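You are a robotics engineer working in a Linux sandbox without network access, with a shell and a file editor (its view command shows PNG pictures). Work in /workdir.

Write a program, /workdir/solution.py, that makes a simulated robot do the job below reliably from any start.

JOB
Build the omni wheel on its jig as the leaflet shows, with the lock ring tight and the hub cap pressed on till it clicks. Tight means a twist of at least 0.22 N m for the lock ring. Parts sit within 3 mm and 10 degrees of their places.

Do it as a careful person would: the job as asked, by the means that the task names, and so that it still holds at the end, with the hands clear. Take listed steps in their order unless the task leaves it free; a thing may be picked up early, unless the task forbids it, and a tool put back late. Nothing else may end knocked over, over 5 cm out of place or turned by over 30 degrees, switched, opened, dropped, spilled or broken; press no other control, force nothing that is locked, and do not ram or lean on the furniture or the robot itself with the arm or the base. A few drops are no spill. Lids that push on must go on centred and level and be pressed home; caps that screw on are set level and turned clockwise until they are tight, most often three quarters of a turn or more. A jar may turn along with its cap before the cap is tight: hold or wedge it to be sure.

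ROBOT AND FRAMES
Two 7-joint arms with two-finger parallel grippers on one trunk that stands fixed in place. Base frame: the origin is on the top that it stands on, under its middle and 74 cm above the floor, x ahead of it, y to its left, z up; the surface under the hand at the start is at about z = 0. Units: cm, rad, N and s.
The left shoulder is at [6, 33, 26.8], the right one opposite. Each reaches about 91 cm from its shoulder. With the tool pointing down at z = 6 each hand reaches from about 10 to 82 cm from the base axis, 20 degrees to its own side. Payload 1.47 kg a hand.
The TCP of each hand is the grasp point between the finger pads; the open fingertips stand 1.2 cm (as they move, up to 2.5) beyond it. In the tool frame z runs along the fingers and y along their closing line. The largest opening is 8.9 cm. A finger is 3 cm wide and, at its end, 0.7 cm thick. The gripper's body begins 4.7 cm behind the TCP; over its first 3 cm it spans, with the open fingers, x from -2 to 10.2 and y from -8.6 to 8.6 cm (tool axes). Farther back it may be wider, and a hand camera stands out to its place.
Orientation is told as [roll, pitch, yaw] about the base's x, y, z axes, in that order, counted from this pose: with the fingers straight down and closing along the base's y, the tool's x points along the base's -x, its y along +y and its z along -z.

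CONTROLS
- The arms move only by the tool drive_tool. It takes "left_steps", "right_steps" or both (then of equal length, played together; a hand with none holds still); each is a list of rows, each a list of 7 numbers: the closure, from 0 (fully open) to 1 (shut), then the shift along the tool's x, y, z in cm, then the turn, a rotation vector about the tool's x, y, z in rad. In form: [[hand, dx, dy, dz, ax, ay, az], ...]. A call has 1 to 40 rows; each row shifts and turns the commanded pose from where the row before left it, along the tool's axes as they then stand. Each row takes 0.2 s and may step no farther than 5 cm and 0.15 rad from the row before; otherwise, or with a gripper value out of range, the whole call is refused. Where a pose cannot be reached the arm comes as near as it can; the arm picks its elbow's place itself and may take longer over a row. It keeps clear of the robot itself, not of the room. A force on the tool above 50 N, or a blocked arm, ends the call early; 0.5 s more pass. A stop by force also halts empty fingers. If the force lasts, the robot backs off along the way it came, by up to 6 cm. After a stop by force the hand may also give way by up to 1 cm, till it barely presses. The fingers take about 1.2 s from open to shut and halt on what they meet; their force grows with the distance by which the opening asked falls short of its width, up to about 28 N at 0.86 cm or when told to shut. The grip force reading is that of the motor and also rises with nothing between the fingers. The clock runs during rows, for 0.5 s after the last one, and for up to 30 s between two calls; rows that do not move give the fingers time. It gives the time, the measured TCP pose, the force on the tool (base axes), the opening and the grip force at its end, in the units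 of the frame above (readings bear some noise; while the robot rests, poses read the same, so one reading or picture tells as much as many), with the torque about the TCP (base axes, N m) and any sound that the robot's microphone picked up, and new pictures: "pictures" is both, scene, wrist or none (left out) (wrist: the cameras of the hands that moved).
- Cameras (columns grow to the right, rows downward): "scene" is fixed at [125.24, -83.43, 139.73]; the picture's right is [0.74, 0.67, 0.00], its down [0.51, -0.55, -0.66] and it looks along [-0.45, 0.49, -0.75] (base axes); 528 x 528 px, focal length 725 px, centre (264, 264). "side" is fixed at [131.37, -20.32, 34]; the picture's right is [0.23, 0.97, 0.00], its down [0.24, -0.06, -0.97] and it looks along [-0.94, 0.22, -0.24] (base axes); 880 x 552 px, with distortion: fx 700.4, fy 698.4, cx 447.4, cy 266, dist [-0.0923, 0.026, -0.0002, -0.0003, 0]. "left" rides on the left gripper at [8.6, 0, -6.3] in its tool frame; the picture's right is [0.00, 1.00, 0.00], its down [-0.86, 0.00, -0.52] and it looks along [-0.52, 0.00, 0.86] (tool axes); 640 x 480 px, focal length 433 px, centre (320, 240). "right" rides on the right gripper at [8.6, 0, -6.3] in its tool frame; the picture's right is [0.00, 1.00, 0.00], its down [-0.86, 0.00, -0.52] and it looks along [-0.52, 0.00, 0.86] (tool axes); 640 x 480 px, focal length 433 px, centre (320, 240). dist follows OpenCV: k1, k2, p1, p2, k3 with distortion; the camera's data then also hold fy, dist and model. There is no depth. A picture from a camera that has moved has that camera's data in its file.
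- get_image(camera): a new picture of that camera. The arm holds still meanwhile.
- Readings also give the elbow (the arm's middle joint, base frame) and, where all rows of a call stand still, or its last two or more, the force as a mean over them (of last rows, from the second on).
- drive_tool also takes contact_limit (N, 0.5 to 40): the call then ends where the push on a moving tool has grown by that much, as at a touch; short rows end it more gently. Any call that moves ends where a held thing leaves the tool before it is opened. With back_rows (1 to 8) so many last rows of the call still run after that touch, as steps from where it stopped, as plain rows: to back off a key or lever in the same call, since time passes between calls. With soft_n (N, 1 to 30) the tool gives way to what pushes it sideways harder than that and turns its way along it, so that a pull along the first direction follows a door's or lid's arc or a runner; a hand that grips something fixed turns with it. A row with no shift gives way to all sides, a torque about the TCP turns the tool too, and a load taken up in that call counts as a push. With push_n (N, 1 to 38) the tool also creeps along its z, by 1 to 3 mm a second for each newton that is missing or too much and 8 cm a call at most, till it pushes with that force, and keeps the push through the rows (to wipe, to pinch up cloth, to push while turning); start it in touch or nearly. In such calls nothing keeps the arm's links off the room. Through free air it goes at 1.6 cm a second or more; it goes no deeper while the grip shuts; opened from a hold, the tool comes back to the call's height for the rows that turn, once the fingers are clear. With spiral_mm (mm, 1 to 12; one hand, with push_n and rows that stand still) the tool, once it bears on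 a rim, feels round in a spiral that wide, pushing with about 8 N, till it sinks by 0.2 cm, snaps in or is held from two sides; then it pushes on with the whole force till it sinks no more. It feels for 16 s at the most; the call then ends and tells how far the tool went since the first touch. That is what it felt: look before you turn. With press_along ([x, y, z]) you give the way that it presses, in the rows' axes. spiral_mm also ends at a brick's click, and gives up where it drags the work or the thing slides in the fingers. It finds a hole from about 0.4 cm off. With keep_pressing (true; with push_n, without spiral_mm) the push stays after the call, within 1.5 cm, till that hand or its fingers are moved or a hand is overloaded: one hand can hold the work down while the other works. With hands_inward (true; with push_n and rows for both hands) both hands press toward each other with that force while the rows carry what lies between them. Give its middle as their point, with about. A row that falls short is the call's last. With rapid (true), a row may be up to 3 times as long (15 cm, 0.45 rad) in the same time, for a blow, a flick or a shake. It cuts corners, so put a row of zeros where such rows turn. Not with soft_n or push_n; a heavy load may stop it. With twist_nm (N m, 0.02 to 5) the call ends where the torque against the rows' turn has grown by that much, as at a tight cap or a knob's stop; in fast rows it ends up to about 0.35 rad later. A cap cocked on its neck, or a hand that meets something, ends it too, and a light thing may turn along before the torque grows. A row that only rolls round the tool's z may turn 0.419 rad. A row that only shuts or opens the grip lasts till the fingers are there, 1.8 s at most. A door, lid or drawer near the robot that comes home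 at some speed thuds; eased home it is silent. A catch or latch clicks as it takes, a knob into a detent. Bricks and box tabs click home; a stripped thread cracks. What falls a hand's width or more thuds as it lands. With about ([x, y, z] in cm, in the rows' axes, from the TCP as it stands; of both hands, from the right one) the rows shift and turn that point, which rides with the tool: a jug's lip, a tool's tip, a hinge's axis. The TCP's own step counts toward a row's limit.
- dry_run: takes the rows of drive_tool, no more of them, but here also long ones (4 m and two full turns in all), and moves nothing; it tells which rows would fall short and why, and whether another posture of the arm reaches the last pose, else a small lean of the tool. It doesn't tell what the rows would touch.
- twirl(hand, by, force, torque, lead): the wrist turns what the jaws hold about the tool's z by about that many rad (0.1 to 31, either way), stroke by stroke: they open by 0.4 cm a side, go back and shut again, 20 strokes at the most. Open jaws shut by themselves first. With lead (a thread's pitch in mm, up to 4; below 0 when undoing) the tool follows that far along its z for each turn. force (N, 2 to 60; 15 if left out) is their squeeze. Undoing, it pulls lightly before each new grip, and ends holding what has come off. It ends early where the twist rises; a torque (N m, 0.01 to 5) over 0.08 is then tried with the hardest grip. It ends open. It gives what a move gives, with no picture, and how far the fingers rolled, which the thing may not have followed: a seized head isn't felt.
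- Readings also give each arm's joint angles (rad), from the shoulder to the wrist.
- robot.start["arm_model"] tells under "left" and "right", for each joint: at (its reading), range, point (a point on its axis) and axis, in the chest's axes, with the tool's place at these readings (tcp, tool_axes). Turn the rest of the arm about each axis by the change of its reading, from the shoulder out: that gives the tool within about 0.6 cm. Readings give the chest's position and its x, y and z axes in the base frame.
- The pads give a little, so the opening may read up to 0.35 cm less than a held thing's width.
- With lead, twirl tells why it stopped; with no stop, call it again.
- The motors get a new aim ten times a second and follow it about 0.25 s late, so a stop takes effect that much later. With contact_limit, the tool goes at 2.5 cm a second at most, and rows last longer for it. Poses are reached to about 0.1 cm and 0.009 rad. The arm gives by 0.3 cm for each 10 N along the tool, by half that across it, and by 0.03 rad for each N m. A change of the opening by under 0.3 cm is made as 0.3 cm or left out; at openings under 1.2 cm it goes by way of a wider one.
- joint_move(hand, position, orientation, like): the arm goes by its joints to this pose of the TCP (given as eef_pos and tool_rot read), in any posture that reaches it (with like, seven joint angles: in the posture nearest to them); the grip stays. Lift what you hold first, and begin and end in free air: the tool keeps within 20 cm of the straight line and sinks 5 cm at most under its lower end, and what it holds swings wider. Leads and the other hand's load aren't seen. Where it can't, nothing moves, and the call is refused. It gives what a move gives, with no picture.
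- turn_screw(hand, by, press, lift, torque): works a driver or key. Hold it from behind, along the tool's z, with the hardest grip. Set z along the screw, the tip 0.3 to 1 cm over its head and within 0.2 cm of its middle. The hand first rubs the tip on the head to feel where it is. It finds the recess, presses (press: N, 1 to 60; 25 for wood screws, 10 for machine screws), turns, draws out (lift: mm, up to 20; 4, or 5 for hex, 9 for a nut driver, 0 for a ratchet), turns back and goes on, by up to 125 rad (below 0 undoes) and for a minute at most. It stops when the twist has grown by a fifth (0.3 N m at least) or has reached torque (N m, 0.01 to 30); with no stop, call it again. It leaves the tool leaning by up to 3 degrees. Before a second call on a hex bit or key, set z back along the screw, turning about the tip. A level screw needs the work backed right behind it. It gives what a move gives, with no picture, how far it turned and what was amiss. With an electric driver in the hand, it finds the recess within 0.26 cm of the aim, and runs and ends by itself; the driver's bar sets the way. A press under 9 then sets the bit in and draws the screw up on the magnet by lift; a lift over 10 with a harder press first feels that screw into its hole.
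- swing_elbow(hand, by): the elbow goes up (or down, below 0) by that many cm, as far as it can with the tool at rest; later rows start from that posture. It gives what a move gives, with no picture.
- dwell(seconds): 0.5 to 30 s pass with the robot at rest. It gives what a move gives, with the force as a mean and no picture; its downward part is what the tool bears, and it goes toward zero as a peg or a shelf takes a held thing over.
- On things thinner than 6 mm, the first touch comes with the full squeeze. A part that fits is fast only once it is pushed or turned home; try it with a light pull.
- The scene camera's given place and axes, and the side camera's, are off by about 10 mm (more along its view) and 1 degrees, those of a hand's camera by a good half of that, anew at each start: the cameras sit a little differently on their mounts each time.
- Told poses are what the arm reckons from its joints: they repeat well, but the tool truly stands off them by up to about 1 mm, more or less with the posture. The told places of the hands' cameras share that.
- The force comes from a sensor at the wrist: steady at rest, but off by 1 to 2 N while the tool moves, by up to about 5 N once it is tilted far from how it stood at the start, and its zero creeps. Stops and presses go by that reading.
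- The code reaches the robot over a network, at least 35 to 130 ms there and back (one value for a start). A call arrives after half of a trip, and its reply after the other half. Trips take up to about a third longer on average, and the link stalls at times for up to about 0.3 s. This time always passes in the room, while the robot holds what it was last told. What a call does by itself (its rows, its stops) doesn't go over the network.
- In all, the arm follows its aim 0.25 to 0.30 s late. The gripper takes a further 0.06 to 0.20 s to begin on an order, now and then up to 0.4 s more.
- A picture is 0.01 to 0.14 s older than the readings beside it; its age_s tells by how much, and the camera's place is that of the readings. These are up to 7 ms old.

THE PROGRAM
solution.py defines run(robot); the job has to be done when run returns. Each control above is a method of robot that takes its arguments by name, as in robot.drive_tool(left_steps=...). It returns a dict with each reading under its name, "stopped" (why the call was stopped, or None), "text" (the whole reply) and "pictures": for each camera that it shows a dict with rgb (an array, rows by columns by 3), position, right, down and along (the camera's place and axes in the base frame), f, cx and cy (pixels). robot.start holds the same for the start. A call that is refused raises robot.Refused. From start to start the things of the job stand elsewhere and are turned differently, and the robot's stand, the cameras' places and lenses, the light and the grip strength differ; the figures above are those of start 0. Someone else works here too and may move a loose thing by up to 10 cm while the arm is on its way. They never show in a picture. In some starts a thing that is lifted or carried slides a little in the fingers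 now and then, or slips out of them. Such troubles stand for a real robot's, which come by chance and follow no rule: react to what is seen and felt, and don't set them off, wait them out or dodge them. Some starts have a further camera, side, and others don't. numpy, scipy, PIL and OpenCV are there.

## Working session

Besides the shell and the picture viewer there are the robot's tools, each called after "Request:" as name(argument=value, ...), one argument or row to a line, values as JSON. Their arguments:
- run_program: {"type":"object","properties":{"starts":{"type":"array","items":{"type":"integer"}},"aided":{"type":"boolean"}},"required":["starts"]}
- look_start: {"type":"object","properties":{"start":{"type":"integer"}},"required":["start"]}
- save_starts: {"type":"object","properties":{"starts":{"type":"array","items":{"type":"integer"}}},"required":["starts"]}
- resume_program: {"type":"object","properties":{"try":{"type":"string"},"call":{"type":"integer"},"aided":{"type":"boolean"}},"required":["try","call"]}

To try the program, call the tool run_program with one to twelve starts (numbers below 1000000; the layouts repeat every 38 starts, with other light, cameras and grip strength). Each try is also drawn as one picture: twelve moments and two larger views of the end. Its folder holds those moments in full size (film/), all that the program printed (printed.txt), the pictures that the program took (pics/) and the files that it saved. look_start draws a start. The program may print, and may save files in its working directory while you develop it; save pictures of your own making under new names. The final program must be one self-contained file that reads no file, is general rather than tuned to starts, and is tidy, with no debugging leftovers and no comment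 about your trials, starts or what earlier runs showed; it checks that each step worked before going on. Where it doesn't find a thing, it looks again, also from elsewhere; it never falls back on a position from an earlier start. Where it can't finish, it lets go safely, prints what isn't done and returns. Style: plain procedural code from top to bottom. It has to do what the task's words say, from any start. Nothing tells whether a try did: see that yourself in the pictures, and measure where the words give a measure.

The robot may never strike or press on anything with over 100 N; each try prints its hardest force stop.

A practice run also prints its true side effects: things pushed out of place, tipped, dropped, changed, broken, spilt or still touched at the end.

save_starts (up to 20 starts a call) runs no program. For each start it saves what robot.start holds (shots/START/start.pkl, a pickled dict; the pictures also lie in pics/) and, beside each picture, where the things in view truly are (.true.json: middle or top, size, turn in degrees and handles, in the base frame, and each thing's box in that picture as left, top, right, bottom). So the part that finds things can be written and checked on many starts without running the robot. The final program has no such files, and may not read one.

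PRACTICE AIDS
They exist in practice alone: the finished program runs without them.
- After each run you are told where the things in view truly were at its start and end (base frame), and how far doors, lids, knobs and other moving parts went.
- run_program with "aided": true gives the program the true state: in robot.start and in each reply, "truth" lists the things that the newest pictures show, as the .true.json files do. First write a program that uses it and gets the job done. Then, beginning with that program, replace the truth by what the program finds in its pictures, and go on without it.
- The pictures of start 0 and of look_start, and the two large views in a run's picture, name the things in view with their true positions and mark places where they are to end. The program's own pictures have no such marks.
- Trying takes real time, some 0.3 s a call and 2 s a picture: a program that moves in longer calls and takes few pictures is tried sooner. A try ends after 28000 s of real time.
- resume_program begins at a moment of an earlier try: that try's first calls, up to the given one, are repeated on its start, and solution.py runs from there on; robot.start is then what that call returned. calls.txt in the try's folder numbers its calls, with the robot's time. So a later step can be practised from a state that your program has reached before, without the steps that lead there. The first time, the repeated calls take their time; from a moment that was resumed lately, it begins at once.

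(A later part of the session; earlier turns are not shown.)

Request:
run_program(
  starts=[0,3,7,11,13,15,16,21,22,24,27,37],
  aided=true,
)

```text
start 0: the program ran to its end; ended at 1673 s after 1005 calls; force stops 1, the hardest at 50 N; side effects: none; picture: runs/026_start0/film.png
truly, at the start (base frame, cm): wheel hub middle [41.3, -13.4, 2.8], turned 65.0 degrees; grooved plate middle [24.0, -11.8, 0.5], turned -27.0 degrees; cover plate middle [18.3, 11.4, 0.7], turned -5.0 degrees; roller middle [66.2, 2.9, 2.4], turned -87.0 degrees; roller middle [74.2, 3.2, 2.4], turned 93.0 degrees; roller middle [65.9, 7.9, 2.4], turned -87.0 degrees; roller middle [73.9, 8.2, 2.4], turned 93.0 degrees; roller middle [65.7, 12.9, 2.4], turned -87.0 degrees; roller middle [73.7, 13.3, 2.4], turned -87.0 degrees; lock ring middle [32.8, 3.6, 0.6], turned 109.0 degrees; hub cap middle [71.5, -20.3, 0.8], turned -43.0 degrees; wheel leaflet middle [59.8, 34.2, 13.3], turned 0.0 degrees; roller board middle [69.9, 8.0, 0.7], turned 3.0 degrees
truly, at the end (base frame, cm): wheel hub middle [50.0, 6.5, 5.3], turned -120.0 degrees; grooved plate middle [50.0, 6.5, 4.2], turned 56.0 degrees; cover plate middle [50.0, 6.5, 5.3], turned -124.0 degrees; roller middle [47.7, 11.1, 4.3], turned -64.0 degrees; roller middle [44.8, 6.9, 4.3], turned -4.0 degrees; roller middle [47.0, 2.2, 4.3], turned 56.0 degrees; roller middle [52.9, 10.8, 4.3], turned 56.0 degrees; roller middle [52.2, 1.8, 4.3], turned 116.0 degrees; roller middle [55.2, 6.2, 4.3], turned -4.0 degrees; lock ring middle [50.0, 6.5, 7.3], turned 152.0 degrees; hub cap middle [71.5, -20.3, 0.8], turned -43.0 degrees; roller board middle [69.9, 8.2, 0.7], turned 3.0 degrees; wheel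 leaflet middle [59.8, 34.2, 13.3], turned 0.0 degrees
[50] hub: INJECTED r=4.6 fast=False
[88] hub: the grip is not right
[117] hub: the grip is not right
[146] hub: the grip is not right
[174] hub: the grip is not right
[202] hub: the grip is not right
[283] grooved plate: it has been moved
[304] grooved plate: INJECTED r=2.9 fast=False
[636] cover plate: INJECTED r=7.5 fast=False
[777] lock ring: INJECTED r=6.8 fast=False
[842] lock ring: the thread doesn't take it this way up
[974] lock ring: stopped in row 1 (left hand): the arm was blocked (forearm on something outside); the commanded pose is now the measured one
[988] lock ring: stopped in row 1 (left hand): the arm was blocked (forearm on something outside); the commanded pose is now the measured one
[1002] lock ring: stopped in row 1 (left hand): the arm was blocked (forearm on something outside); the commanded pose is now the measured one
[1004] Stopped: the lock ring doesn't come tight on its seat.
[1005] Not put on: lock ring, hub cap.

start 3: the program ran to its end; ended at 1559 s after 882 calls; force stops 0; side effects: none; picture: runs/026_start3/film.png
truly, at the start (base frame, cm): wheel hub middle [52.2, 8.0, 2.8], turned -104.0 degrees; grooved plate middle [85.9, 13.8, 0.5], turned 125.0 degrees; cover plate middle [81.7, -8.1, 0.7], turned 17.0 degrees; roller middle [37.7, 13.3, 2.4], turned 93.0 degrees; roller middle [29.7, 13.0, 2.4], turned -87.0 degrees; roller middle [37.9, 8.3, 2.4], turned 93.0 degrees; roller middle [29.9, 8.0, 2.4], turned -87.0 degrees; roller middle [38.1, 3.3, 2.4], turned 93.0 degrees; roller middle [30.1, 3.0, 2.4], turned 93.0 degrees; lock ring middle [23.3, -9.7, 0.6], turned 40.0 degrees; hub cap middle [63.4, -12.7, 0.8], turned -66.0 degrees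; wheel leaflet middle [42.0, -35.1, 13.3], turned 177.0 degrees; roller board middle [33.9, 8.2, 0.7], turned -177.0 degrees
truly, at the end (base frame, cm): wheel hub middle [50.0, -6.5, 5.3], turned 55.0 degrees; grooved plate middle [50.0, -6.5, 4.1], turned -5.0 degrees; cover plate middle [50.0, -6.5, 5.3], turned 115.0 degrees; roller middle [52.9, -2.2, 4.3], turned -124.0 degrees; roller middle [52.2, -11.2, 4.3], turned -65.0 degrees; roller middle [44.8, -6.1, 4.3], turned 176.0 degrees; roller middle [55.1, -6.9, 4.3], turned -4.0 degrees; roller middle [47.7, -1.9, 4.3], turned -65.0 degrees; roller middle [47.0, -10.8, 4.3], turned -124.0 degrees; lock ring middle [50.0, -6.5, 6.5], turned -136.0 degrees; hub cap middle [50.0, -6.5, 8.2], turned -65.0 degrees; roller board middle [33.9, 8.2, 0.7], turned -178.0 degrees; wheel leaflet middle [42.0, -35.1, 13.3], turned 177.0 degrees
[51] hub: INJECTED r=4.1 fast=True
[208] grooved plate: it slipped out of the fingers
[441] roller: INJECTED r=0.4 fast=False
[465] roller: it is not to be seen there
[556] cover plate: it slipped out of the fingers
[610] cover plate: INJECTED r=4.2 fast=True
[726] lock ring: INJECTED r=9.0 fast=False
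[882] The wheel is built.

start 7: the program ran to its end; ended at 1281 s after 776 calls; force stops 1, the hardest at 58 N; side effects: none; picture: runs/026_start7/film.png
truly, at the start (base frame, cm): wheel hub middle [28.2, -14.7, 2.8], turned 44.0 degrees; grooved plate middle [36.8, 10.7, 0.5], turned -68.0 degrees; cover plate middle [55.3, 27.6, 0.7], turned -130.0 degrees; roller middle [29.8, -29.2, 2.4], turned 159.0 degrees; roller middle [26.8, -36.6, 2.4], turned -21.0 degrees; roller middle [34.4, -31.0, 2.4], turned 159.0 degrees; roller middle [31.4, -38.5, 2.4], turned -21.0 degrees; roller middle [39.1, -32.9, 2.4], turned 159.0 degrees; roller middle [36.2, -40.3, 2.4], turned 159.0 degrees; lock ring middle [50.0, -24.4, 0.6], turned 150.0 degrees; hub cap middle [38.0, -18.5, 0.8], turned 60.0 degrees; wheel leaflet middle [68.8, -5.7, 13.3], turned -85.0 degrees; roller board middle [32.9, -34.8, 0.7], turned -111.0 degrees
truly, at the end (base frame, cm): wheel hub middle [41.5, -5.0, 5.3], turned 26.0 degrees; grooved plate middle [41.5, -5.0, 4.1], turned 85.0 degrees; cover plate middle [41.5, -5.0, 5.3], turned 86.0 degrees; roller middle [41.0, -10.2, 4.3], turned 85.0 degrees; roller middle [45.7, -8.0, 4.3], turned -34.0 degrees; roller middle [37.2, -2.0, 4.3], turned -35.0 degrees; roller middle [36.7, -7.2, 4.3], turned 25.0 degrees; roller middle [46.2, -2.8, 4.3], turned -156.0 degrees; roller middle [42.0, 0.2, 4.3], turned -95.0 degrees; lock ring middle [41.5, -5.0, 6.5], turned 59.0 degrees; hub cap middle [41.5, -5.0, 8.2], turned 83.0 degrees; wheel leaflet middle [68.8, -5.7, 13.3], turned -85.0 degrees; roller board middle [32.8, -34.7, 0.7], turned -111.0 degrees
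[69] hub: stopped in row 1 (left hand): the force on the tool passed its limit at 58 N (the readings are from after the stop); the commanded pose is now the measured one
[166] grooved plate: INJECTED r=6.6 fast=False
[493] cover plate: INJECTED r=5.6 fast=True
[604] lock ring: INJECTED r=4.3 fast=False
[652] lock ring: it slipped out of the fingers
[776] The wheel is built.

start 11: the program ran to its end; ended at 1241 s after 761 calls; force stops 0; side effects: none; picture: runs/026_start11/film.png
truly, at the start (base frame, cm): wheel hub middle [20.1, -33.0, 2.8], turned -158.0 degrees; grooved plate middle [29.0, 8.1, 0.5], turned 78.0 degrees; cover plate middle [20.8, -14.3, 0.7], turned -64.0 degrees; roller middle [21.7, -45.7, 2.4], turned 180.0 degrees; roller middle [21.6, -53.7, 2.4], turned 0.0 degrees; roller middle [26.7, -45.8, 2.4], turned 180.0 degrees; roller middle [26.6, -53.8, 2.4], turned 0.0 degrees; roller middle [31.7, -45.8, 2.4], turned 180.0 degrees; roller middle [31.7, -53.8, 2.4], turned 180.0 degrees; lock ring middle [28.2, -35.3, 0.6], turned -127.0 degrees; hub cap middle [42.8, -47.0, 0.8], turned 72.0 degrees; wheel leaflet middle [64.6, -31.7, 13.3], turned -86.0 degrees; roller board middle [26.7, -49.8, 0.7], turned -90.0 degrees
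truly, at the end (base frame, cm): wheel hub middle [36.5, -25.0, 5.3], turned 150.0 degrees; grooved plate middle [36.5, -24.9, 4.2], turned 149.0 degrees; cover plate middle [20.8, -14.3, 0.7], turned -64.0 degrees; roller middle [36.4, -30.1, 4.3], turned -91.0 degrees; roller middle [36.6, -19.8, 4.3], turned -92.0 degrees; roller middle [40.9, -27.6, 4.3], turned -32.0 degrees; roller middle [32.1, -22.3, 4.3], turned 148.0 degrees; roller middle [41.0, -22.5, 4.3], turned 29.0 degrees; roller middle [30.1, -31.9, 1.3], turned -107.0 degrees; lock ring middle [28.2, -35.3, 0.6], turned -126.0 degrees; hub cap middle [42.8, -47.0, 0.8], turned 72.0 degrees; wheel leaflet middle [64.6, -31.7, 13.3], turned -86.0 degrees; roller board middle [26.8, -49.8, 0.7], turned -91.0 degrees
[46] hub: no hand reaches it
[71] hub: INJECTED r=0.4 fast=False
[240] grooved plate: INJECTED r=5.5 fast=False
[392] roller: INJECTED r=3.3 fast=False
[433] roller: no hand reaches it
[504] roller: no hand reaches it
[583] roller: no hand reaches it
[614] roller: no hand reaches it
[616] roller: no hand reaches it
[616] roller: no hand reaches it
[616] roller: no hand reaches it
[616] roller: no hand reaches it
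[654] roller: no hand reaches it
[761] Stopped: the roller could not be put on.
[761] Not put on: roller, cover plate, lock ring, hub cap.

start 13: the program ran to its end; ended at 1564 s after 976 calls; force stops 0; side effects: omni cap on the floor; picture: runs/026_start13/film.png
truly, at the start (base frame, cm): wheel hub middle [28.6, 14.6, 2.8], turned -74.0 degrees; grooved plate middle [0.5, 17.2, 0.5], turned 30.0 degrees; cover plate middle [27.9, 32.4, 0.7], turned -48.0 degrees; roller middle [50.9, -29.3, 2.4], turned -104.0 degrees; roller middle [58.6, -31.4, 2.4], turned 76.0 degrees; roller middle [52.2, -24.4, 2.4], turned -104.0 degrees; roller middle [59.9, -26.5, 2.4], turned 76.0 degrees; roller middle [53.4, -19.6, 2.4], turned -104.0 degrees; roller middle [61.2, -21.6, 2.4], turned -104.0 degrees; lock ring middle [28.1, -34.5, 0.6], turned 7.0 degrees; hub cap middle [43.9, 1.9, 0.8], turned -40.0 degrees; wheel leaflet middle [57.1, 10.9, 13.3], turned -43.0 degrees; roller board middle [56.0, -25.5, 0.7], turned -14.0 degrees
truly, at the end (base frame, cm): wheel hub middle [32.9, -2.5, 5.3], turned -110.0 degrees; grooved plate middle [32.9, -2.5, 4.1], turned -51.0 degrees; cover plate middle [32.9, -2.5, 5.3], turned 9.0 degrees; roller middle [29.6, 1.5, 4.3], turned 129.0 degrees; roller middle [36.1, -6.5, 4.3], turned -51.0 degrees; roller middle [31.0, -7.3, 4.3], turned 70.0 degrees; roller middle [38.1, -1.7, 4.3], turned -171.0 degrees; roller middle [27.7, -3.3, 4.3], turned 10.0 degrees; roller middle [34.7, 2.4, 4.3], turned -111.0 degrees; lock ring middle [32.9, -2.5, 6.5], turned -116.0 degrees
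[348] cover plate: INJECTED r=3.6 fast=True
[438] LIE
[554] lock ring: the thread doesn't take it this way up
[585] lock ring: no free way for the left arm
[789] hub cap: INJECTED r=7.8 fast=False
[810] hub cap: it is not to be seen there
[820] hub cap: it is not to be seen there
[976] Stopped: the hub cap could not be put on.
[976] Not put on: hub cap.

start 15: the program ran to its end; ended at 2471 s after 1112 calls; force stops 0; side effects: none; picture: runs/026_start15/film.png
truly, at the start (base frame, cm): wheel hub middle [21.0, -24.7, 2.8], turned 103.0 degrees; grooved plate middle [33.0, 7.3, 0.5], turned 29.0 degrees; cover plate middle [18.0, -11.8, 0.7], turned 101.0 degrees; roller middle [25.8, -40.9, 2.4], turned -173.0 degrees; roller middle [26.6, -48.9, 2.4], turned 7.0 degrees; roller middle [30.7, -40.3, 2.4], turned -173.0 degrees; roller middle [31.6, -48.3, 2.4], turned 7.0 degrees; roller middle [35.7, -39.8, 2.4], turned -173.0 degrees; roller middle [36.6, -47.7, 2.4], turned -173.0 degrees; lock ring middle [21.7, -58.3, 0.6], turned 99.0 degrees; hub cap middle [30.3, -60.7, 0.8], turned 16.0 degrees; wheel leaflet middle [54.1, -37.5, 13.3], turned -95.0 degrees
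truly, at the end (base frame, cm): wheel hub middle [31.5, -25.0, 5.3], turned 88.0 degrees; grooved plate middle [31.5, -25.0, 4.2], turned 28.0 degrees; cover plate middle [31.5, -25.0, 5.3], turned -154.0 degrees; roller middle [31.8, -19.8, 4.3], turned -91.0 degrees; roller middle [35.9, -27.8, 4.3], turned 147.0 degrees; roller middle [36.2, -22.7, 4.3], turned -153.0 degrees; roller middle [26.9, -27.4, 4.3], turned 28.0 degrees; roller middle [27.2, -22.2, 4.3], turned 147.0 degrees; roller middle [31.3, -30.1, 4.3], turned 88.0 degrees; lock ring middle [31.5, -25.0, 6.6], turned 23.0 degrees; hub cap middle [30.3, -60.7, 0.8], turned 16.0 degrees; wheel leaflet middle [54.2, -37.5, 13.3], turned -96.0 degrees; roller board middle [31.3, -44.3, 0.7], turned -83.0 degrees
[61] hub: INJECTED r=7.4 fast=True
[144] grooved plate: it slipped out of the fingers
[205] grooved plate: it slipped out of the fingers
[541] cover plate: INJECTED r=2.1 fast=True
[587] cover plate: the left hand fell short
[725] LIE
[1107] Stopped: the lock ring doesn't come tight on its seat.
[1108] Not put on: lock ring, hub cap.

start 16: the program ran to its end; ended at 1643 s after 967 calls; force stops 0; side effects: none; picture: runs/026_start16/film.png
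truly, at the start (base frame, cm): wheel hub middle [43.4, 19.0, 2.8], turned 68.0 degrees; grooved plate middle [68.7, 0.5, 0.5], turned -127.0 degrees; cover plate middle [85.3, -11.2, 0.7], turned 88.0 degrees; roller middle [17.9, -3.4, 2.4], turned 123.0 degrees; roller middle [11.1, -7.6, 2.4], turned -57.0 degrees; roller middle [20.6, -7.6, 2.4], turned 123.0 degrees; roller middle [13.8, -11.8, 2.4], turned -57.0 degrees; roller middle [23.3, -11.8, 2.4], turned 123.0 degrees; roller middle [16.6, -16.1, 2.4], turned 123.0 degrees; lock ring middle [60.8, -18.7, 0.6], turned -38.0 degrees; hub cap middle [42.4, -19.5, 0.8], turned -157.0 degrees; wheel leaflet middle [49.5, -35.8, 13.3], turned 178.0 degrees; roller board middle [17.2, -9.7, 0.7], turned -147.0 degrees
truly, at the end (base frame, cm): wheel hub middle [50.0, -6.5, 5.3], turned -65.0 degrees; grooved plate middle [50.0, -6.5, 4.2], turned 116.0 degrees; cover plate middle [50.0, -6.5, 5.3], turned 175.0 degrees; roller middle [55.2, -7.0, 4.3], turned 176.0 degrees; roller middle [52.2, -11.3, 4.3], turned -64.0 degrees; roller middle [52.9, -2.3, 4.3], turned -124.0 degrees; roller middle [47.0, -10.9, 4.3], turned -124.0 degrees; roller middle [47.7, -1.9, 4.3], turned -64.0 degrees; roller middle [44.8, -6.2, 4.3], turned -5.0 degrees; lock ring middle [50.0, -6.5, 6.5], turned 12.0 degrees; hub cap middle [50.0, -6.5, 8.2], turned -141.0 degrees; wheel leaflet middle [49.5, -35.8, 13.3], turned 178.0 degrees; roller board middle [17.2, -9.7, 0.7], turned -147.0 degrees
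[53] hub: INJECTED r=0.3 fast=False
[175] grooved plate: INJECTED r=0.3 fast=False
[545] cover plate: INJECTED r=7.1 fast=True
[624] LIE
[736] lock ring: the thread doesn't take it this way up
[967] The wheel is built.

start 21: the program ran to its end; ended at 1152 s after 725 calls; force stops 0; side effects: none; picture: runs/026_start21/film.png
truly, at the start (base frame, cm): wheel hub middle [37.1, -18.2, 2.8], turned 17.0 degrees; grooved plate middle [25.5, 18.1, 0.5], turned -163.0 degrees; cover plate middle [44.5, 7.0, 0.7], turned 98.0 degrees; roller middle [29.2, -41.6, 2.4], turned 161.0 degrees; roller middle [26.5, -49.2, 2.4], turned -19.0 degrees; roller middle [33.9, -43.3, 2.4], turned 161.0 degrees; roller middle [31.3, -50.8, 2.4], turned -19.0 degrees; roller middle [38.7, -44.9, 2.4], turned 161.0 degrees; roller middle [36.1, -52.5, 2.4], turned 161.0 degrees; lock ring middle [11.0, -17.4, 0.6], turned -161.0 degrees; hub cap middle [34.6, -31.5, 0.8], turned 44.0 degrees; wheel leaflet middle [57.0, -24.9, 13.3], turned -91.0 degrees
truly, at the end (base frame, cm): wheel hub middle [26.5, -20.0, 5.3], turned 30.0 degrees; grooved plate middle [26.5, -19.9, 4.2], turned -90.0 degrees; cover plate middle [44.5, 7.0, 0.7], turned 98.0 degrees; roller middle [26.5, -25.2, 4.3], turned 90.0 degrees; roller middle [22.0, -17.3, 4.3], turned 150.0 degrees; roller middle [30.9, -22.5, 4.3], turned -30.0 degrees; roller middle [26.5, -14.7, 4.3], turned 90.0 degrees; roller middle [30.9, -17.3, 4.3], turned 30.0 degrees; roller middle [11.5, -25.7, 1.3], turned -93.0 degrees; lock ring middle [11.0, -17.4, 0.6], turned -161.0 degrees; hub cap middle [34.6, -31.5, 0.8], turned 44.0 degrees; roller board middle [32.7, -47.1, 0.7], turned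 -109.0 degrees
[63] hub: INJECTED r=2.8 fast=True
[229] grooved plate: INJECTED r=5.5 fast=False
[341] roller: INJECTED r=0.6 fast=False
[392] roller: joint_move was refused: it found no way there; nothing moved
[587] roller: joint_move was refused: it found no way there; nothing moved
[587] roller: no hand reaches it
[597] roller: joint_move was refused: it found no way there; nothing moved
[607] roller: joint_move was refused: it found no way there; nothing moved
[711] Stopped: the roller could not be put on.
[711] Not put on: roller, cover plate, lock ring, hub cap.

start 22: the program ran to its end; ended at 715 s after 345 calls; force stops 0; side effects: none; picture: runs/026_start22/film.png
truly, at the start (base frame, cm): wheel hub middle [15.7, -22.5, 2.8], turned 40.0 degrees; grooved plate middle [22.4, 3.0, 0.5], turned -41.0 degrees; cover plate middle [27.3, 24.9, 0.7], turned 105.0 degrees; roller middle [24.6, -35.2, 2.4], turned 173.0 degrees; roller middle [23.6, -43.1, 2.4], turned -7.0 degrees; roller middle [29.6, -35.8, 2.4], turned 173.0 degrees; roller middle [28.6, -43.7, 2.4], turned -7.0 degrees; roller middle [34.6, -36.4, 2.4], turned 173.0 degrees; roller middle [33.6, -44.3, 2.4], turned 173.0 degrees; lock ring middle [46.9, -42.5, 0.6], turned -171.0 degrees; hub cap middle [31.4, -26.1, 0.8], turned 34.0 degrees; wheel leaflet middle [53.5, -13.4, 13.3], turned -97.0 degrees; roller board middle [29.1, -39.8, 0.7], turned -97.0 degrees
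truly, at the end (base frame, cm): wheel hub middle [6.3, -23.3, 1.6], turned 122.0 degrees; grooved plate middle [22.4, 3.0, 0.5], turned -41.0 degrees; cover plate middle [27.3, 24.9, 0.7], turned 105.0 degrees; roller middle [24.6, -35.2, 2.4], turned 173.0 degrees; roller middle [23.6, -43.1, 2.4], turned -7.0 degrees; roller middle [29.6, -35.8, 2.4], turned 173.0 degrees; roller middle [28.6, -43.7, 2.4], turned -7.0 degrees; roller middle [34.6, -36.4, 2.4], turned 173.0 degrees; roller middle [33.6, -44.3, 2.4], turned 173.0 degrees; lock ring middle [46.9, -42.5, 0.6], turned -171.0 degrees; hub cap middle [31.4, -26.1, 0.8], turned 34.0 degrees; roller board middle [29.1, -39.8, 0.7], turned -97.0 degrees
[62] hub: it slipped out of the fingers
[216] hub: it is not to be seen there
[216] hub: no hand reaches it
[216] hub: no hand reaches it
[218] hub: no hand reaches it
[218] hub: no hand reaches it
[218] hub: no hand reaches it
[228] hub: joint_move was refused: it found no way there; nothing moved
[234] hub: no hand reaches it
[234] hub: no hand reaches it
[250] hub: no hand reaches it
[250] hub: no hand reaches it
[301] hub: no hand reaches it
[306] hub: no hand reaches it
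[317] hub: no hand reaches it
[327] hub: no hand reaches it
[343] Stopped: the hub could not be put on.
[343] Not put on: hub, grooved plate, roller, cover plate, lock ring, hub cap.

start 24: the program ran to its end; ended at 1330 s after 830 calls; force stops 0; side effects: none; picture: runs/026_start24/film.png
truly, at the start (base frame, cm): wheel hub middle [32.6, -18.6, 2.8], turned 68.0 degrees; grooved plate middle [7.1, 14.9, 0.5], turned -63.0 degrees; cover plate middle [27.4, 23.7, 0.7], turned -49.0 degrees; roller middle [49.3, -23.9, 2.4], turned -148.0 degrees; roller middle [53.5, -30.7, 2.4], turned 32.0 degrees; roller middle [53.5, -21.3, 2.4], turned -148.0 degrees; roller middle [57.7, -28.1, 2.4], turned 32.0 degrees; roller middle [57.7, -18.6, 2.4], turned -148.0 degrees; roller middle [62.0, -25.3, 2.4], turned -148.0 degrees; lock ring middle [44.2, -10.5, 0.6], turned 15.0 degrees; hub cap middle [38.1, -26.1, 0.8], turned -83.0 degrees; wheel leaflet middle [58.7, 9.4, 13.3], turned -46.0 degrees; roller board middle [55.6, -24.7, 0.7], turned -58.0 degrees
truly, at the end (base frame, cm): wheel hub middle [32.9, -2.5, 5.3], turned -170.0 degrees; grooved plate middle [32.9, -2.5, 4.1], turned 69.0 degrees; cover plate middle [32.9, -2.5, 5.3], turned -172.0 degrees; roller middle [30.9, -7.4, 4.3], turned 69.0 degrees; roller middle [34.8, 2.3, 4.3], turned -111.0 degrees; roller middle [27.8, -3.2, 4.3], turned -171.0 degrees; roller middle [38.1, -1.7, 4.3], turned -172.0 degrees; roller middle [29.7, 1.6, 4.3], turned 129.0 degrees; roller middle [36.2, -6.6, 4.3], turned 128.0 degrees; lock ring middle [32.9, -2.5, 6.5], turned -25.0 degrees; hub cap middle [32.9, -2.5, 8.2], turned -138.0 degrees; wheel leaflet middle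 [58.7, 9.4, 13.3], turned -46.0 degrees; roller board middle [55.6, -24.7, 0.7], turned -58.0 degrees
[59] hub: INJECTED r=0.0 fast=False
[180] grooved plate: INJECTED r=0.6 fast=False
[517] cover plate: INJECTED r=3.3 fast=False
[625] lock ring: INJECTED r=1.8 fast=False
[771] hub cap: INJECTED r=3.9 fast=True
[830] The wheel is built.

start 27: the program ran to its end; ended at 2155 s after 1309 calls; force stops 0; side effects: none; picture: runs/026_start27/film.png
truly, at the start (base frame, cm): wheel hub middle [40.6, -14.0, 2.8], turned -104.0 degrees; grooved plate middle [17.5, -3.8, 0.5], turned 178.0 degrees; cover plate middle [35.6, 5.3, 0.7], turned -115.0 degrees; roller middle [30.1, -46.0, 2.4], turned -150.0 degrees; roller middle [34.0, -53.0, 2.4], turned 30.0 degrees; roller middle [34.4, -43.5, 2.4], turned -150.0 degrees; roller middle [38.3, -50.5, 2.4], turned 30.0 degrees; roller middle [38.8, -41.1, 2.4], turned -150.0 degrees; roller middle [42.8, -48.0, 2.4], turned -150.0 degrees; lock ring middle [14.8, -42.2, 0.6], turned 120.0 degrees; hub cap middle [45.6, -26.8, 0.8], turned -134.0 degrees; wheel leaflet middle [59.6, -29.2, 13.3], turned -88.0 degrees; roller board middle [36.4, -47.0, 0.7], turned -60.0 degrees
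truly, at the end (base frame, cm): wheel hub middle [31.5, -25.0, 5.3], turned -90.0 degrees; grooved plate middle [31.5, -25.0, 4.2], turned -150.0 degrees; cover plate middle [31.4, -25.0, 5.3], turned -149.0 degrees; roller middle [35.9, -22.4, 4.3], turned 31.0 degrees; roller middle [26.9, -22.5, 4.3], turned -30.0 degrees; roller middle [36.0, -27.6, 4.3], turned -30.0 degrees; roller middle [27.0, -27.7, 4.3], turned -150.0 degrees; roller middle [31.4, -19.9, 4.3], turned -90.0 degrees; roller middle [31.5, -30.2, 4.3], turned 91.0 degrees; lock ring middle [19.1, -19.6, 0.6], turned 15.0 degrees; hub cap middle [45.6, -26.8, 0.8], turned -134.0 degrees; wheel leaflet middle [59.6, -29.2, 13.3], turned -88.0 degrees
[57] hub: INJECTED r=0.0 fast=False
[105] hub: the left hand fell short
[150] hub: joint_move was refused: it found no way there; nothing moved
[188] hub: the left hand fell short
[236] hub: joint_move was refused: it found no way there; nothing moved
[364] hub: it slipped out of the fingers
[527] roller: INJECTED r=3.7 fast=False
[764] cover plate: INJECTED r=2.6 fast=True
[853] LIE
[997] lock ring: the thread doesn't take it this way up
[1138] lock ring: it slipped out of the fingers
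[1285] Stopped: the lock ring could not be put on.
[1285] Not put on: lock ring, hub cap.

start 37: the program ran to its end; ended at 1443 s after 790 calls; force stops 0; side effects: none; picture: runs/026_start37/film.png
truly, at the start (base frame, cm): wheel hub middle [48.4, -18.6, 2.8], turned 144.0 degrees; grooved plate middle [26.9, 11.4, 0.5], turned -65.0 degrees; cover plate middle [53.3, 13.2, 0.7], turned 13.0 degrees; roller middle [37.7, -35.9, 2.4], turned 150.0 degrees; roller middle [33.6, -42.8, 2.4], turned -30.0 degrees; roller middle [42.0, -38.5, 2.4], turned 150.0 degrees; roller middle [37.9, -45.3, 2.4], turned -30.0 degrees; roller middle [46.3, -41.0, 2.4], turned 150.0 degrees; roller middle [42.3, -47.9, 2.4], turned 150.0 degrees; lock ring middle [21.3, -20.0, 0.6], turned -98.0 degrees; hub cap middle [25.9, -12.3, 0.8], turned -133.0 degrees; roller board middle [40.0, -41.9, 0.7], turned -120.0 degrees; wheel leaflet middle [65.4, -28.2, 13.3], turned -93.0 degrees
truly, at the end (base frame, cm): wheel hub middle [36.5, -20.0, 5.3], turned 146.0 degrees; grooved plate middle [36.5, -20.0, 4.2], turned -94.0 degrees; cover plate middle [36.5, -20.0, 5.3], turned 25.0 degrees; roller middle [36.9, -14.8, 4.3], turned 86.0 degrees; roller middle [36.1, -25.2, 4.3], turned -95.0 degrees; roller middle [32.3, -17.1, 4.3], turned 145.0 degrees; roller middle [31.8, -22.2, 4.3], turned 26.0 degrees; roller middle [40.8, -23.0, 4.3], turned -35.0 degrees; roller middle [41.2, -17.8, 4.3], turned 26.0 degrees; lock ring middle [36.5, -20.0, 6.5], turned 138.0 degrees; hub cap middle [36.5, -20.0, 8.2], turned -136.0 degrees; roller board middle [39.8, -41.8, 0.7], turned -121.0 degrees; wheel leaflet middle [65.4, -28.2, 13.3],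 turned -93.0 degrees
[51] hub: the grip is not right
[91] hub: INJECTED r=0.3 fast=False
[218] grooved plate: INJECTED r=2.5 fast=False
[544] cover plate: INJECTED r=0.4 fast=False
[579] lock ring: INJECTED r=2.8 fast=True
[759] hub cap: it has been moved
[790] The wheel is built.
```

```bash
cd /workdir; head -32 runs/026_start7/log.txt | cut -c1-220; echo; grep -n '' runs/026_start7/calls.txt | sed -n 58,72p | cut -c1-330; echo; head -24 runs/026_start37/log.txt | tail -16| cut -c1-200
```

```text
[0 t=0 r=17] fence (68.80 -6.00 0.00 y-83.8 t0.0) 1.5
[20 t=54 r=89]   fit calibrate jig [2, 3, 4, 5] (41.52 -5.12 0.00 y89.7 t0.2) 0.92  [ 0.11 -0.15  0.44 -0.25  0.36  0.64]
[23 t=67 r=125] fence (68.50 -6.00 0.00 y-85.0 t0.0) 1.5
[38 t=91 r=142]   fit calibrate jig [7, 8, 9, 10] (41.46 -4.97 0.00 y90.1 t0.1) 0.96  [ 0.38  0.13 -0.35  0.49 -0.27 -0.13]
[38 t=91 r=150] plan_grip hub (28.83 -13.04 0.00 y0.0 t0.0) left lean 0.00 direct True q [ 1.11  0.43 -0.    2.07  0.    0.65  2.68]
[42 t=99 r=159]   fit locate hub [11] (28.13 -14.67 0.00 y-15.6 t0.0) 0.84   err -0.07 0.03 0.00 yaw 0 
[42 t=99 r=159] plan_grip hub (28.13 -14.67 0.00 y-15.6 t0.0) left lean 0.00 direct True q [ 1.14  0.46  0.    2.02 -0.    0.67  2.43]
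[47 t=105 r=164]   fit take hub [11, 12] (28.12 -14.68 -0.01 y-16.0 t0.0) 0.83   err -0.08 0.02 -0.01 yaw -0 
[47 t=105 r=164]   fit take hub [12] (28.12 -14.68 0.00 y-16.1 t0.0) 0.85   err -0.08 0.02 0.00 yaw -0 
[52 t=111 r=169]   fit take hub [13] (28.09 -14.71 0.00 y-15.7 t0.0) 0.83   err -0.01 -0.01 0.00 yaw 0 
[52 t=111 r=169]   fit seen_in_hand hub [13] (28.10 -14.69 -0.02 y-15.7 t0.7) 0.84   err -0.00 0.01 -0.02 yaw 0 
[52 t=111 r=169]   fit seen_in_hand hub [13] (28.10 -14.69 -0.02 y-15.7 t0.7) 0.85   err -0.00 0.01 -0.02 yaw 0 
[56 t=116 r=174]   fit seen_in_hand hub [14] (41.49 -5.18 9.54 y-30.0 t3.4) 0.28   err -0.01 -0.08 0.34 yaw 1 
[56 t=116 r=174]   fit seen_in_hand hub [14] (41.90 -4.65 9.97 y-30.5 t7.3) 0.35   err 0.40 0.45 0.77 yaw 0 
[56 t=116 r=174] check_load [ 0.08  0.33 -0.11  0.11 -0.04 -0.01] w 2.81
[56 t=116 r=174]   fit remeasure jig [14] (41.47 -4.94 0.00 y90.1 t0.0) 0.98  
[59 t=118 r=177]   fit seen_in_hand hub [15] (41.49 -4.85 4.47 y-30.1 t0.7) 0.15   err 0.09 0.15 1.07 yaw -0 tilt 6 
[59 t=118 r=177]   fit seen_in_hand hub [15] (41.64 -4.63 5.85 y-30.2 t17.4) 0.32   err 0.24 0.37 2.45 yaw -0 tilt 6 
[59 t=118 r=177] check_load [ 0.02  0.27  1.04 -0.21 -0.02 -0.01] w 2.81
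[62 t=122 r=180]     drive_tool {'contact_limit': 4} (41.14 -5.80 7.81 y60.0 t11.7) F [1.2, -0.8, 0.1] T [-0.24, 0.1, -0.02] stopped in row 3 (left hand): touch
[63 t=139 r=195]     drive_tool {'push_n': 6, 'spiral_mm': 4} (41.38 -5.65 7.66 y60.2 t12.5) F [4.5, 0.5, 5.2] T [-0.18, -0.1, -0.06] the left tool went since the first touch: [0.22, 0.15, -0.17]
[67 t=143 r=199]   fit seen_in_hand hub [16] (41.68 -4.81 8.06 y-29.6 t3.3) 0.27   err 0.28 0.49 2.66 yaw 0 tilt 6 
[67 t=143 r=199]   fit seen_in_hand hub [16] (42.12 -4.32 10.01 y-30.0 t9.3) 0.32   err 0.72 0.98 4.61 yaw 0 tilt 6 
[67 t=143 r=199] check_load [ 0.08  1.19  2.81 -0.39 -0.01 -0.02] w 2.81
[67 t=143 r=199]   fit remeasure jig [16] (41.48 -4.95 0.00 y90.1 t0.0) 0.98  
[69 t=145 r=201]     drive_tool {} (40.95 -6.18 6.52 y61.4 t22.5) F [-0.2, 1.5, 1.4] T [-0.13, 0.19, 0.03] stopped in row 1 (left hand): the force on the tool passed its limit at 58 N (the readings are from after the sto
[69 t=145 r=201] !! hub: stopped in row 1 (left hand): the force on the tool passed its limit at 58 N (the readings are from after the stop); the commanded pose is now the measured one
[73 t=152 r=207]     drive_tool {'contact_limit': 4} (29.49 -6.12 4.01 y59.9 t22.0) F [0.4, 1.0, 0.8] T [-0.09, 0.12, 0.01] stopped in row 7 (left hand): touch
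[75 t=156 r=209] let_go (30.29 -4.82 3.28 y-31.1 t0.6) up 1.00 tool (29.38 -6.15 13.04 y59.9 t21.9)
[85 t=171 r=218]   fit judge hub [17, 18, 19] (41.48 -4.90 2.74 y88.8 t3.0) 0.17   err 11.38 0.20 2.74 yaw -1 
[85 t=171 r=218] judge hub False None
[97 t=188 r=259] hunt hub 0.95 mid [30.45 -4.49  2.83] tilt 6 truth [([30.1, -5.1, 2.8], 0)]

58:58 118.3 s dwell
59:59 118.4 s get_image
60:60 120.0 s drive_tool
61:61 120.8 s drive_tool
62:62 122.2 s drive_tool
63:63 139.4 s drive_tool
64:64 140.6 s drive_tool
65:65 141.5 s drive_tool
66:66 142.6 s dwell
67:67 142.8 s get_image
68:68 144.1 s drive_tool
69:69 145.2 s drive_tool
70:70 146.2 s drive_tool
71:71 148.3 s joint_move
72:72 149.7 s drive_tool

[46 t=99 r=159]   fit take hub [12] (48.42 -18.63 0.00 y5.3 t0.0) 0.74   err 0.02 -0.03 0.00 yaw -19 
[51 t=105 r=163]   fit take hub [13] (48.33 -18.64 0.00 y23.5 t0.0) 0.94   err -0.07 -0.04 0.00 yaw -0 
[51 t=105 r=163] !! hub: the grip is not right
[63 t=124 r=203] hunt hub 0.88 mid [ 48.11 -18.33   2.87] tilt 7 truth [([48.4, -18.6, 2.8], 0)]
[63 t=124 r=211] hunt hub 0.89 mid [ 48.51 -18.65   1.25] tilt 109 truth [([48.4, -18.6, 2.8], 0)]
[63 t=124 r=236] polish hub [14, 15, 16] 0.74 mid [ 48.34 -18.73   2.5 ] tilt 2 truth [([48.4, -18.6, 2.8], 0)]
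[63 t=124 r=261] polish hub [14, 15, 16] 0.75 mid [ 48.34 -18.73   2.51] tilt 1 truth [([48.4, -18.6, 2.8], 0)]
[73 t=155 r=295] hunt hub 0.84 mid [ 48.29 -18.42   2.85] tilt 4 truth [([48.4, -18.6, 2.8], 0)]
[73 t=155 r=301] hunt hub 0.82 mid [ 48.35 -18.38   2.83] tilt 3 truth [([48.4, -18.6, 2.8], 0)]
[73 t=155 r=329] polish hub [17, 18, 19] 0.74 mid [ 48.35 -18.71   2.55] tilt 1 truth [([48.4, -18.6, 2.8], 0)]
[73 t=155 r=353] polish hub [17, 18, 19] 0.75 mid [ 48.35 -18.71   2.56] tilt 1 truth [([48.4, -18.6, 2.8], 0)]
[73 t=155 r=353] examine hub mid [ 48.35 -18.71   2.83] tilt 1 truth [([48.4, -18.6, 2.8], 0)]
[73 t=155 r=354] plan_grip hub (48.33 -18.75 0.00 y23.9 t0.0) left lean -0.00 direct True q [ 0.89  0.9  -0.    1.24  0.    1.   -2.36]
[77 t=176 r=370]   fit locate hub [20] (48.16 -18.68 0.00 y2.2 t0.0) 0.48   err -0.24 -0.08 0.00 yaw -22 
[77 t=176 r=371] plan_grip hub (48.16 -18.68 0.00 y2.2 t0.0) left lean 0.00 direct True q [ 0.89  0.9  -0.    1.25  0.    0.99  2.5 ]
[82 t=187 r=377]   fit take hub [20, 21] (48.34 -18.71 -0.11 y24.3 t0.0) 0.77   err -0.06 -0.11 -0.11 yaw 0 
```

```bash
cd /workdir; tail -22 runs/026_start0/log.txt | cut -c1-260; echo; grep -A300 LIE runs/026_start15/log.txt | grep -v 'fit \|hunt\|polish' | cut -c1-230 | head -50
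```

```text
[988 t=1649 r=2167] !! lock ring: stopped in row 1 (left hand): the arm was blocked (forearm on something outside); the commanded pose is now the measured one
[989 t=1650 r=2170]     drive_tool {} (49.99 5.02 9.17 y116.3 t1.5) F [-0.9, 1.1, 1.5] T [-0.19, -0.11, -0.02] hardest press of base, trunk or arm so far: 49 N
[990 t=1651 r=2170]     drive_tool {} (49.95 5.04 13.07 y116.3 t1.5) F [-1.1, 1.2, 1.6] T [-0.19, -0.13, -0.01] hardest press of base, trunk or arm so far: 49 N
[991 t=1653 r=2171]     drive_tool {} (49.96 5.02 12.97 y116.3 t1.5) F [-1.0, 1.3, 1.7] T [-0.21, -0.13, -0.01] hardest press of base, trunk or arm so far: 49 N
[992 t=1656 r=2174]     joint_move {} (62.77 5.29 22.59 y145.1 t15.0) F [-0.8, 1.2, 1.7] T [-0.18, -0.02, -0.04] hardest press of base, trunk or arm so far: 49 N
[993 t=1657 r=2175]     joint_move {} (50.07 6.58 14.62 y-179.0 t0.3) F [-0.9, 1.2, 1.7] T [-0.19, -0.1, 0.0] hardest press of base, trunk or arm so far: 49 N
[994 t=1658 r=2176]     drive_tool {} (50.08 6.58 9.47 y-179.1 t0.4) F [-0.8, 1.2, 1.8] T [-0.2, -0.11, 0.0] hardest press of base, trunk or arm so far: 49 N
[995 t=1659 r=2177]     drive_tool {} (50.05 6.57 9.47 y-179.1 t0.3) F [-0.9, 1.3, 1.6] T [-0.22, -0.11, 0.0] hardest press of base, trunk or arm so far: 49 N
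[996 t=1660 r=2178]     drive_tool {} (50.05 6.57 9.46 y-165.7 t0.2) F [-0.6, 1.3, 1.7] T [-0.2, -0.07, -0.01] hardest press of base, trunk or arm so far: 49 N
[997 t=1661 r=2178]     drive_tool {} (50.02 6.61 8.71 y-165.9 t0.2) F [-0.8, 1.2, 1.6] T [-0.19, -0.1, -0.01] hardest press of base, trunk or arm so far: 49 N
[998 t=1663 r=2183]     drive_tool {} (50.03 6.57 8.74 y-165.9 t0.3) F [-0.1, -0.5, 2.3] T [-0.21, -0.1, -0.01] hardest press of base, trunk or arm so far: 49 N
[999 t=1665 r=2194]     drive_tool {'twist_nm': 0.2} (49.84 6.43 8.77 y116.9 t1.5) F [1.7, 2.7, 2.2] T [-0.2, -0.18, 0.0] hardest press of base, trunk or arm so far: 49 N | stopped in row 4 (left hand): the arm was blocked
[1000 t=1666 r=2198]     drive_tool {} (49.84 6.45 8.76 y117.0 t1.4) F [-0.7, 1.3, 1.4] T [-0.22, -0.08, -0.01] hardest press of base, trunk or arm so far: 49 N | the left forearm leant on something, up to 23 N
[1001 t=1668 r=2205]     drive_tool {} (49.75 4.53 9.31 y114.6 t2.1) F [2.1, 2.9, 3.0] T [-0.17, -0.16, -0.06] hardest press of base, trunk or arm so far: 55 N | stopped in row 1 (left hand): the arm was blocked (hand on something outside)
[1002 t=1670 r=2212]     drive_tool {} (49.95 4.32 9.16 y114.4 t1.4) F [1.5, 3.0, 1.9] T [-0.19, -0.11, -0.02] hardest press of base, trunk or arm so far: 55 N | stopped in row 1 (left hand): the arm was blocked (forearm on something outside)
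[1002 t=1670 r=2212] !! lock ring: stopped in row 1 (left hand): the arm was blocked (forearm on something outside); the commanded pose is now the measured one
[1003 t=1671 r=2214]     drive_tool {} (49.94 4.31 9.16 y114.4 t1.4) F [-0.6, 1.3, 1.5] T [-0.21, -0.07, 0.0] hardest press of base, trunk or arm so far: 55 N
[1004 t=1672 r=2215]     drive_tool {} (50.00 4.37 13.03 y114.4 t1.5) F [-0.7, 1.4, 1.4] T [-0.23, -0.09, -0.01] hardest press of base, trunk or arm so far: 55 N
[1004 t=1672 r=2215] !! Stopped: the lock ring doesn't come tight on its seat.
[1005 t=1673 r=2216]     drive_tool {} (49.93 4.27 21.98 y114.4 t1.4) F [-0.6, 1.4, 1.3] T [-0.22, -0.06, 0.0] hardest press of base, trunk or arm so far: 55 N
[1005 t=1673 r=2216] !! Not put on: lock ring, hub cap.
[1005 t=1673 r=2216] end

[725 t=1214 r=1697] !! LIE
[746 t=1246 r=1733] examine lock ring mid [ 21.73 -58.22   0.61] tilt 179 truth [([21.7, -58.3, 0.6], 0)]
[746 t=1246 r=1733] plan_grip lock ring (21.73 -58.21 1.17 y-87.9 t1.3) right lean 2.62 direct True q [-1.11  0.19 -0.03  2.46  0.25  0.97  0.23]
[760 t=1283 r=1776]     drive_tool {'contact_limit': 3} (18.84 -17.35 2.45 y-89.9 t60.3) F [-1.9, -0.3, 0.3] T [0.02, -0.15, 0.23] stopped in row 10 (right hand): touch
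[762 t=1286 r=1779] let_go (18.89 -19.05 2.39 y-1.8 t89.9) up -0.00 tool (18.85 -17.37 11.41 y-89.8 t60.1)
[784 t=1317 r=1816] examine lock ring mid [ 18.85 -19.7    2.26] tilt 90 truth [([18.8, -19.6, 2.3], 90)]
[784 t=1317 r=1817] plan_grip lock ring (18.84 -19.14 2.27 y-179.0 t89.8) left lean 1.32 direct True q [ 1.35  0.68  0.01  1.6  -0.06  1.1  -0.17]
[800 t=1356 r=1854]     drive_tool {'contact_limit': 3} (21.01 -16.87 2.49 y-120.1 t60.2) F [-0.2, 0.4, 0.3] T [-0.03, 0.03, 0.04] stopped in row 9 (left hand): touch
[802 t=1359 r=1856] let_go (20.40 -17.93 0.84 y84.9 t15.7) up 0.96 tool (20.97 -16.84 11.44 y-120.0 t60.2)
[807 t=1368 r=1863] refused left [ 1.35  0.23 -0.07  1.47 -0.03  1.45 -0.93] [ 1.47  0.36 -0.    1.41  0.    1.37 -1.  ] [ 2.14 -0.45  0.02  1.1   0.02  2.49  1.56]
[808 t=1368 r=1864] refused left [ 1.38  0.28 -0.03  1.44 -0.02  1.43 -0.95] [ 1.43  0.32 -0.02  1.43 -0.01  1.39 -0.98] [ 2.14 -0.45  0.02  1.1   0.02  2.49  1.56]
[816 t=1382 r=1874] refused left [ 0.92  0.23  0.03  1.68 -0.    1.23 -1.44] [ 1.5   0.25  0.    1.57 -0.    1.32 -1.28] [ 1.89 -0.45  0.04  1.1   0.03  2.49  1.54]
[819 t=1386 r=1877] refused left [ 1.28  0.25  0.09  1.6  -0.02  1.3  -1.31] [ 1.5   0.25  0.    1.57 -0.    1.32 -1.28] [ 1.89 -0.45  0.04  1.1   0.03  2.49  1.54]
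[845 t=1427 r=1920] examine lock ring mid [ 20.46 -18.07   0.61] tilt 1 truth [([20.4, -18.0, 0.6], 180)]
[845 t=1427 r=1920] plan_grip lock ring (20.46 -18.08 0.00 y63.8 t0.0) left lean -0.00 direct True q [ 1.29  0.5  -0.    1.99 -0.    0.65  0.31]
[850 t=1439 r=1930] plan_grip lock ring (20.49 -18.14 0.00 y0.0 t0.0) left lean 0.00 direct True q [ 1.29  0.5  -0.    1.99  0.    0.65  1.82]
[864 t=1456 r=1948] check_load [ 0.   -0.01 -0.01 -0.   -0.    0.  ] w 4.45
[867 t=1458 r=1952] check_load [ 0.   -0.01  0.04 -0.   -0.    0.  ] w 4.45
[869 t=1461 r=1958]     drive_tool {'contact_limit': 4} (31.74 -24.95 9.81 y44.4 t0.2) F [-1.3, 0.8, -0.3] T [-0.1, 0.07, 0.01] stopped in row 9 (left hand): touch
[869 t=1461 r=1958] bring (31.70 -25.12 6.90 y14.6 t0.0) part (31.69 -25.12 7.25 y14.4 t0.3) q [ 1.17  0.69 -0.02  1.45  0.02  1.01  1.92]
[915 t=1545 r=2165]     twirl {} (31.58 -25.07 8.71 y-112.6 t0.2) F [0.1, 0.1, 0.3] T [-0.04, 0.03, 0.03] fingers rolled: 6.301 | strokes: 3
[919 t=1579 r=2254]     twirl {} (31.51 -24.93 8.81 y-166.0 t0.2) F [0.0, 0.4, 0.0] T [-0.09, 0.01, 0.03] fingers rolled: 6.301 | strokes: 3
[923 t=1622 r=2354]     twirl {} (31.48 -24.99 8.72 y-78.7 t0.3) F [0.1, 0.3, 0.0] T [-0.06, 0.04, 0.03] fingers rolled: 6.301 | strokes: 4
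[927 t=1655 r=2427]     twirl {} (31.65 -25.01 8.68 y-87.4 t0.1) F [0.4, 0.6, -0.1] T [-0.1, 0.08, 0.03] fingers rolled: 6.301 | strokes: 4
[931 t=1689 r=2507]     twirl {} (31.54 -24.89 8.88 y-102.5 t0.8) F [0.1, 0.5, -0.3] T [-0.1, 0.05, 0.04] fingers rolled: 6.301 | strokes: 4
[935 t=1723 r=2602]     twirl {} (31.55 -24.95 8.73 y-129.8 t0.4) F [0.3, 0.5, -0.1] T [-0.1, 0.07, 0.02] fingers rolled: 6.301 | strokes: 4
[939 t=1755 r=2682]     twirl {} (31.56 -25.00 8.75 y176.8 t0.1) F [0.2, 0.5, -0.3] T [-0.1, 0.06, 0.04] fingers rolled: 6.301 | strokes: 3
[944 t=1800 r=2781]     twirl {} (31.66 -24.95 8.61 y-96.3 t0.8) F [0.1, 0.6, -0.4] T [-0.12, 0.04, 0.03] fingers rolled: 6.301 | strokes: 4
[995 t=1888 r=2971]     twirl {} (31.52 -24.96 8.61 y-41.8 t0.4) F [0.2, 0.4, -0.3] T [-0.1, 0.06, 0.02] fingers rolled: 6.301 | strokes: 3
[999 t=1911 r=3033]     twirl {} (31.58 -24.96 8.70 y149.7 t0.2) F [0.0, 0.5, -0.5] T [-0.1, 0.04, 0.03] fingers rolled: 6.301 | strokes: 3
[1004 t=1955 r=3115]     twirl {} (31.56 -24.88 8.84 y-96.4 t0.6) F [0.2, 0.4, -0.3] T [-0.09, 0.07, 0.02] fingers rolled: 6.301 | strokes: 4
[1008 t=1989 r=3202]     twirl {} (31.64 -25.04 8.69 y-106.3 t0.3) F [0.0, 0.6, -0.3] T [-0.14, 0.04, 0.04] fingers rolled: 6.301 | strokes: 4
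[1012 t=2022 r=3285]     twirl {} (31.45 -24.93 8.75 y-131.8 t0.5) F [0.0, 0.6, -0.4] T [-0.13, 0.03, 0.04] fingers rolled: 6.301 | strokes: 4
[1016 t=2055 r=3365]     twirl {} (31.60 -25.00 8.80 y176.4 t0.6) F [0.0, 0.3, -0.2] T [-0.08, 0.03, 0.04] fingers rolled: 6.301 | strokes: 3
[1021 t=2101 r=3458]     twirl {} (31.64 -24.99 8.63 y-96.3 t0.5) F [0.1, 0.3, -0.3] T [-0.08, 0.07, 0.06] fingers rolled: 6.301 | strokes: 4
[1025 t=2134 r=3547]     twirl {} (31.55 -25.01 8.81 y-105.9 t0.4) F [-0.1, 0.5, -0.3] T [-0.1, 0.02, 0.05] fingers rolled: 6.301 | strokes: 4
[1075 t=2221 r=3745]     twirl {} (31.61 -24.99 8.57 y-41.7 t0.8) F [-0.1, 0.3, 0.0] T [-0.07, 0.03, 0.05] fingers rolled: 6.301 | strokes: 3
[1079 t=2244 r=3817]     twirl {} (31.53 -24.98 8.65 y150.4 t0.6) F [-0.1, 0.6, 0.2] T [-0.09, 0.03, 0.04] fingers rolled: 6.301 | strokes: 3
[1084 t=2288 r=3937]     twirl {} (31.60 -24.89 8.82 y-96.5 t1.3) F [0.1, 0.5, 0.0] T [-0.1, 0.08, 0.05] fingers rolled: 6.301 | strokes: 4
[1088 t=2322 r=4015]     twirl {} (31.68 -24.98 8.77 y-107.3 t0.3) F [-0.4, 0.4, -0.2] T [-0.08, -0.01, 0.05] fingers rolled: 6.301 | strokes: 4
[1092 t=2356 r=4092]     twirl {} (31.56 -25.03 8.72 y-134.8 t0.2) F [-0.3, 0.2, -0.1] T [-0.06, 0.02, 0.06] fingers rolled: 6.301 | strokes: 4
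[1096 t=2390 r=4149]     twirl {} (31.62 -25.03 8.79 y170.0 t0.5) F [0.0, 0.4, 0.0] T [-0.09, 0.06, 0.06] fingers rolled: 6.301 | strokes: 3
[1101 t=2434 r=4220]     twirl {} (31.58 -24.94 8.79 y-96.9 t0.6) F [-0.2, 0.3, 0.1] T [-0.06, 0.01, 0.05] fingers rolled: 6.301 | strokes: 4
[1105 t=2468 r=4281]     twirl {} (31.54 -25.02 8.77 y-107.0 t0.2) F [-0.1, 0.2, -0.1] T [-0.03, 0.02, 0.05] fingers rolled: 6.301 | strokes: 4
[1107 t=2470 r=4282] !! Stopped: the lock ring doesn't come tight on its seat.
[1108 t=2471 r=4283] !! Not put on: lock ring, hub cap.
[1108 t=2471 r=4283] end
```

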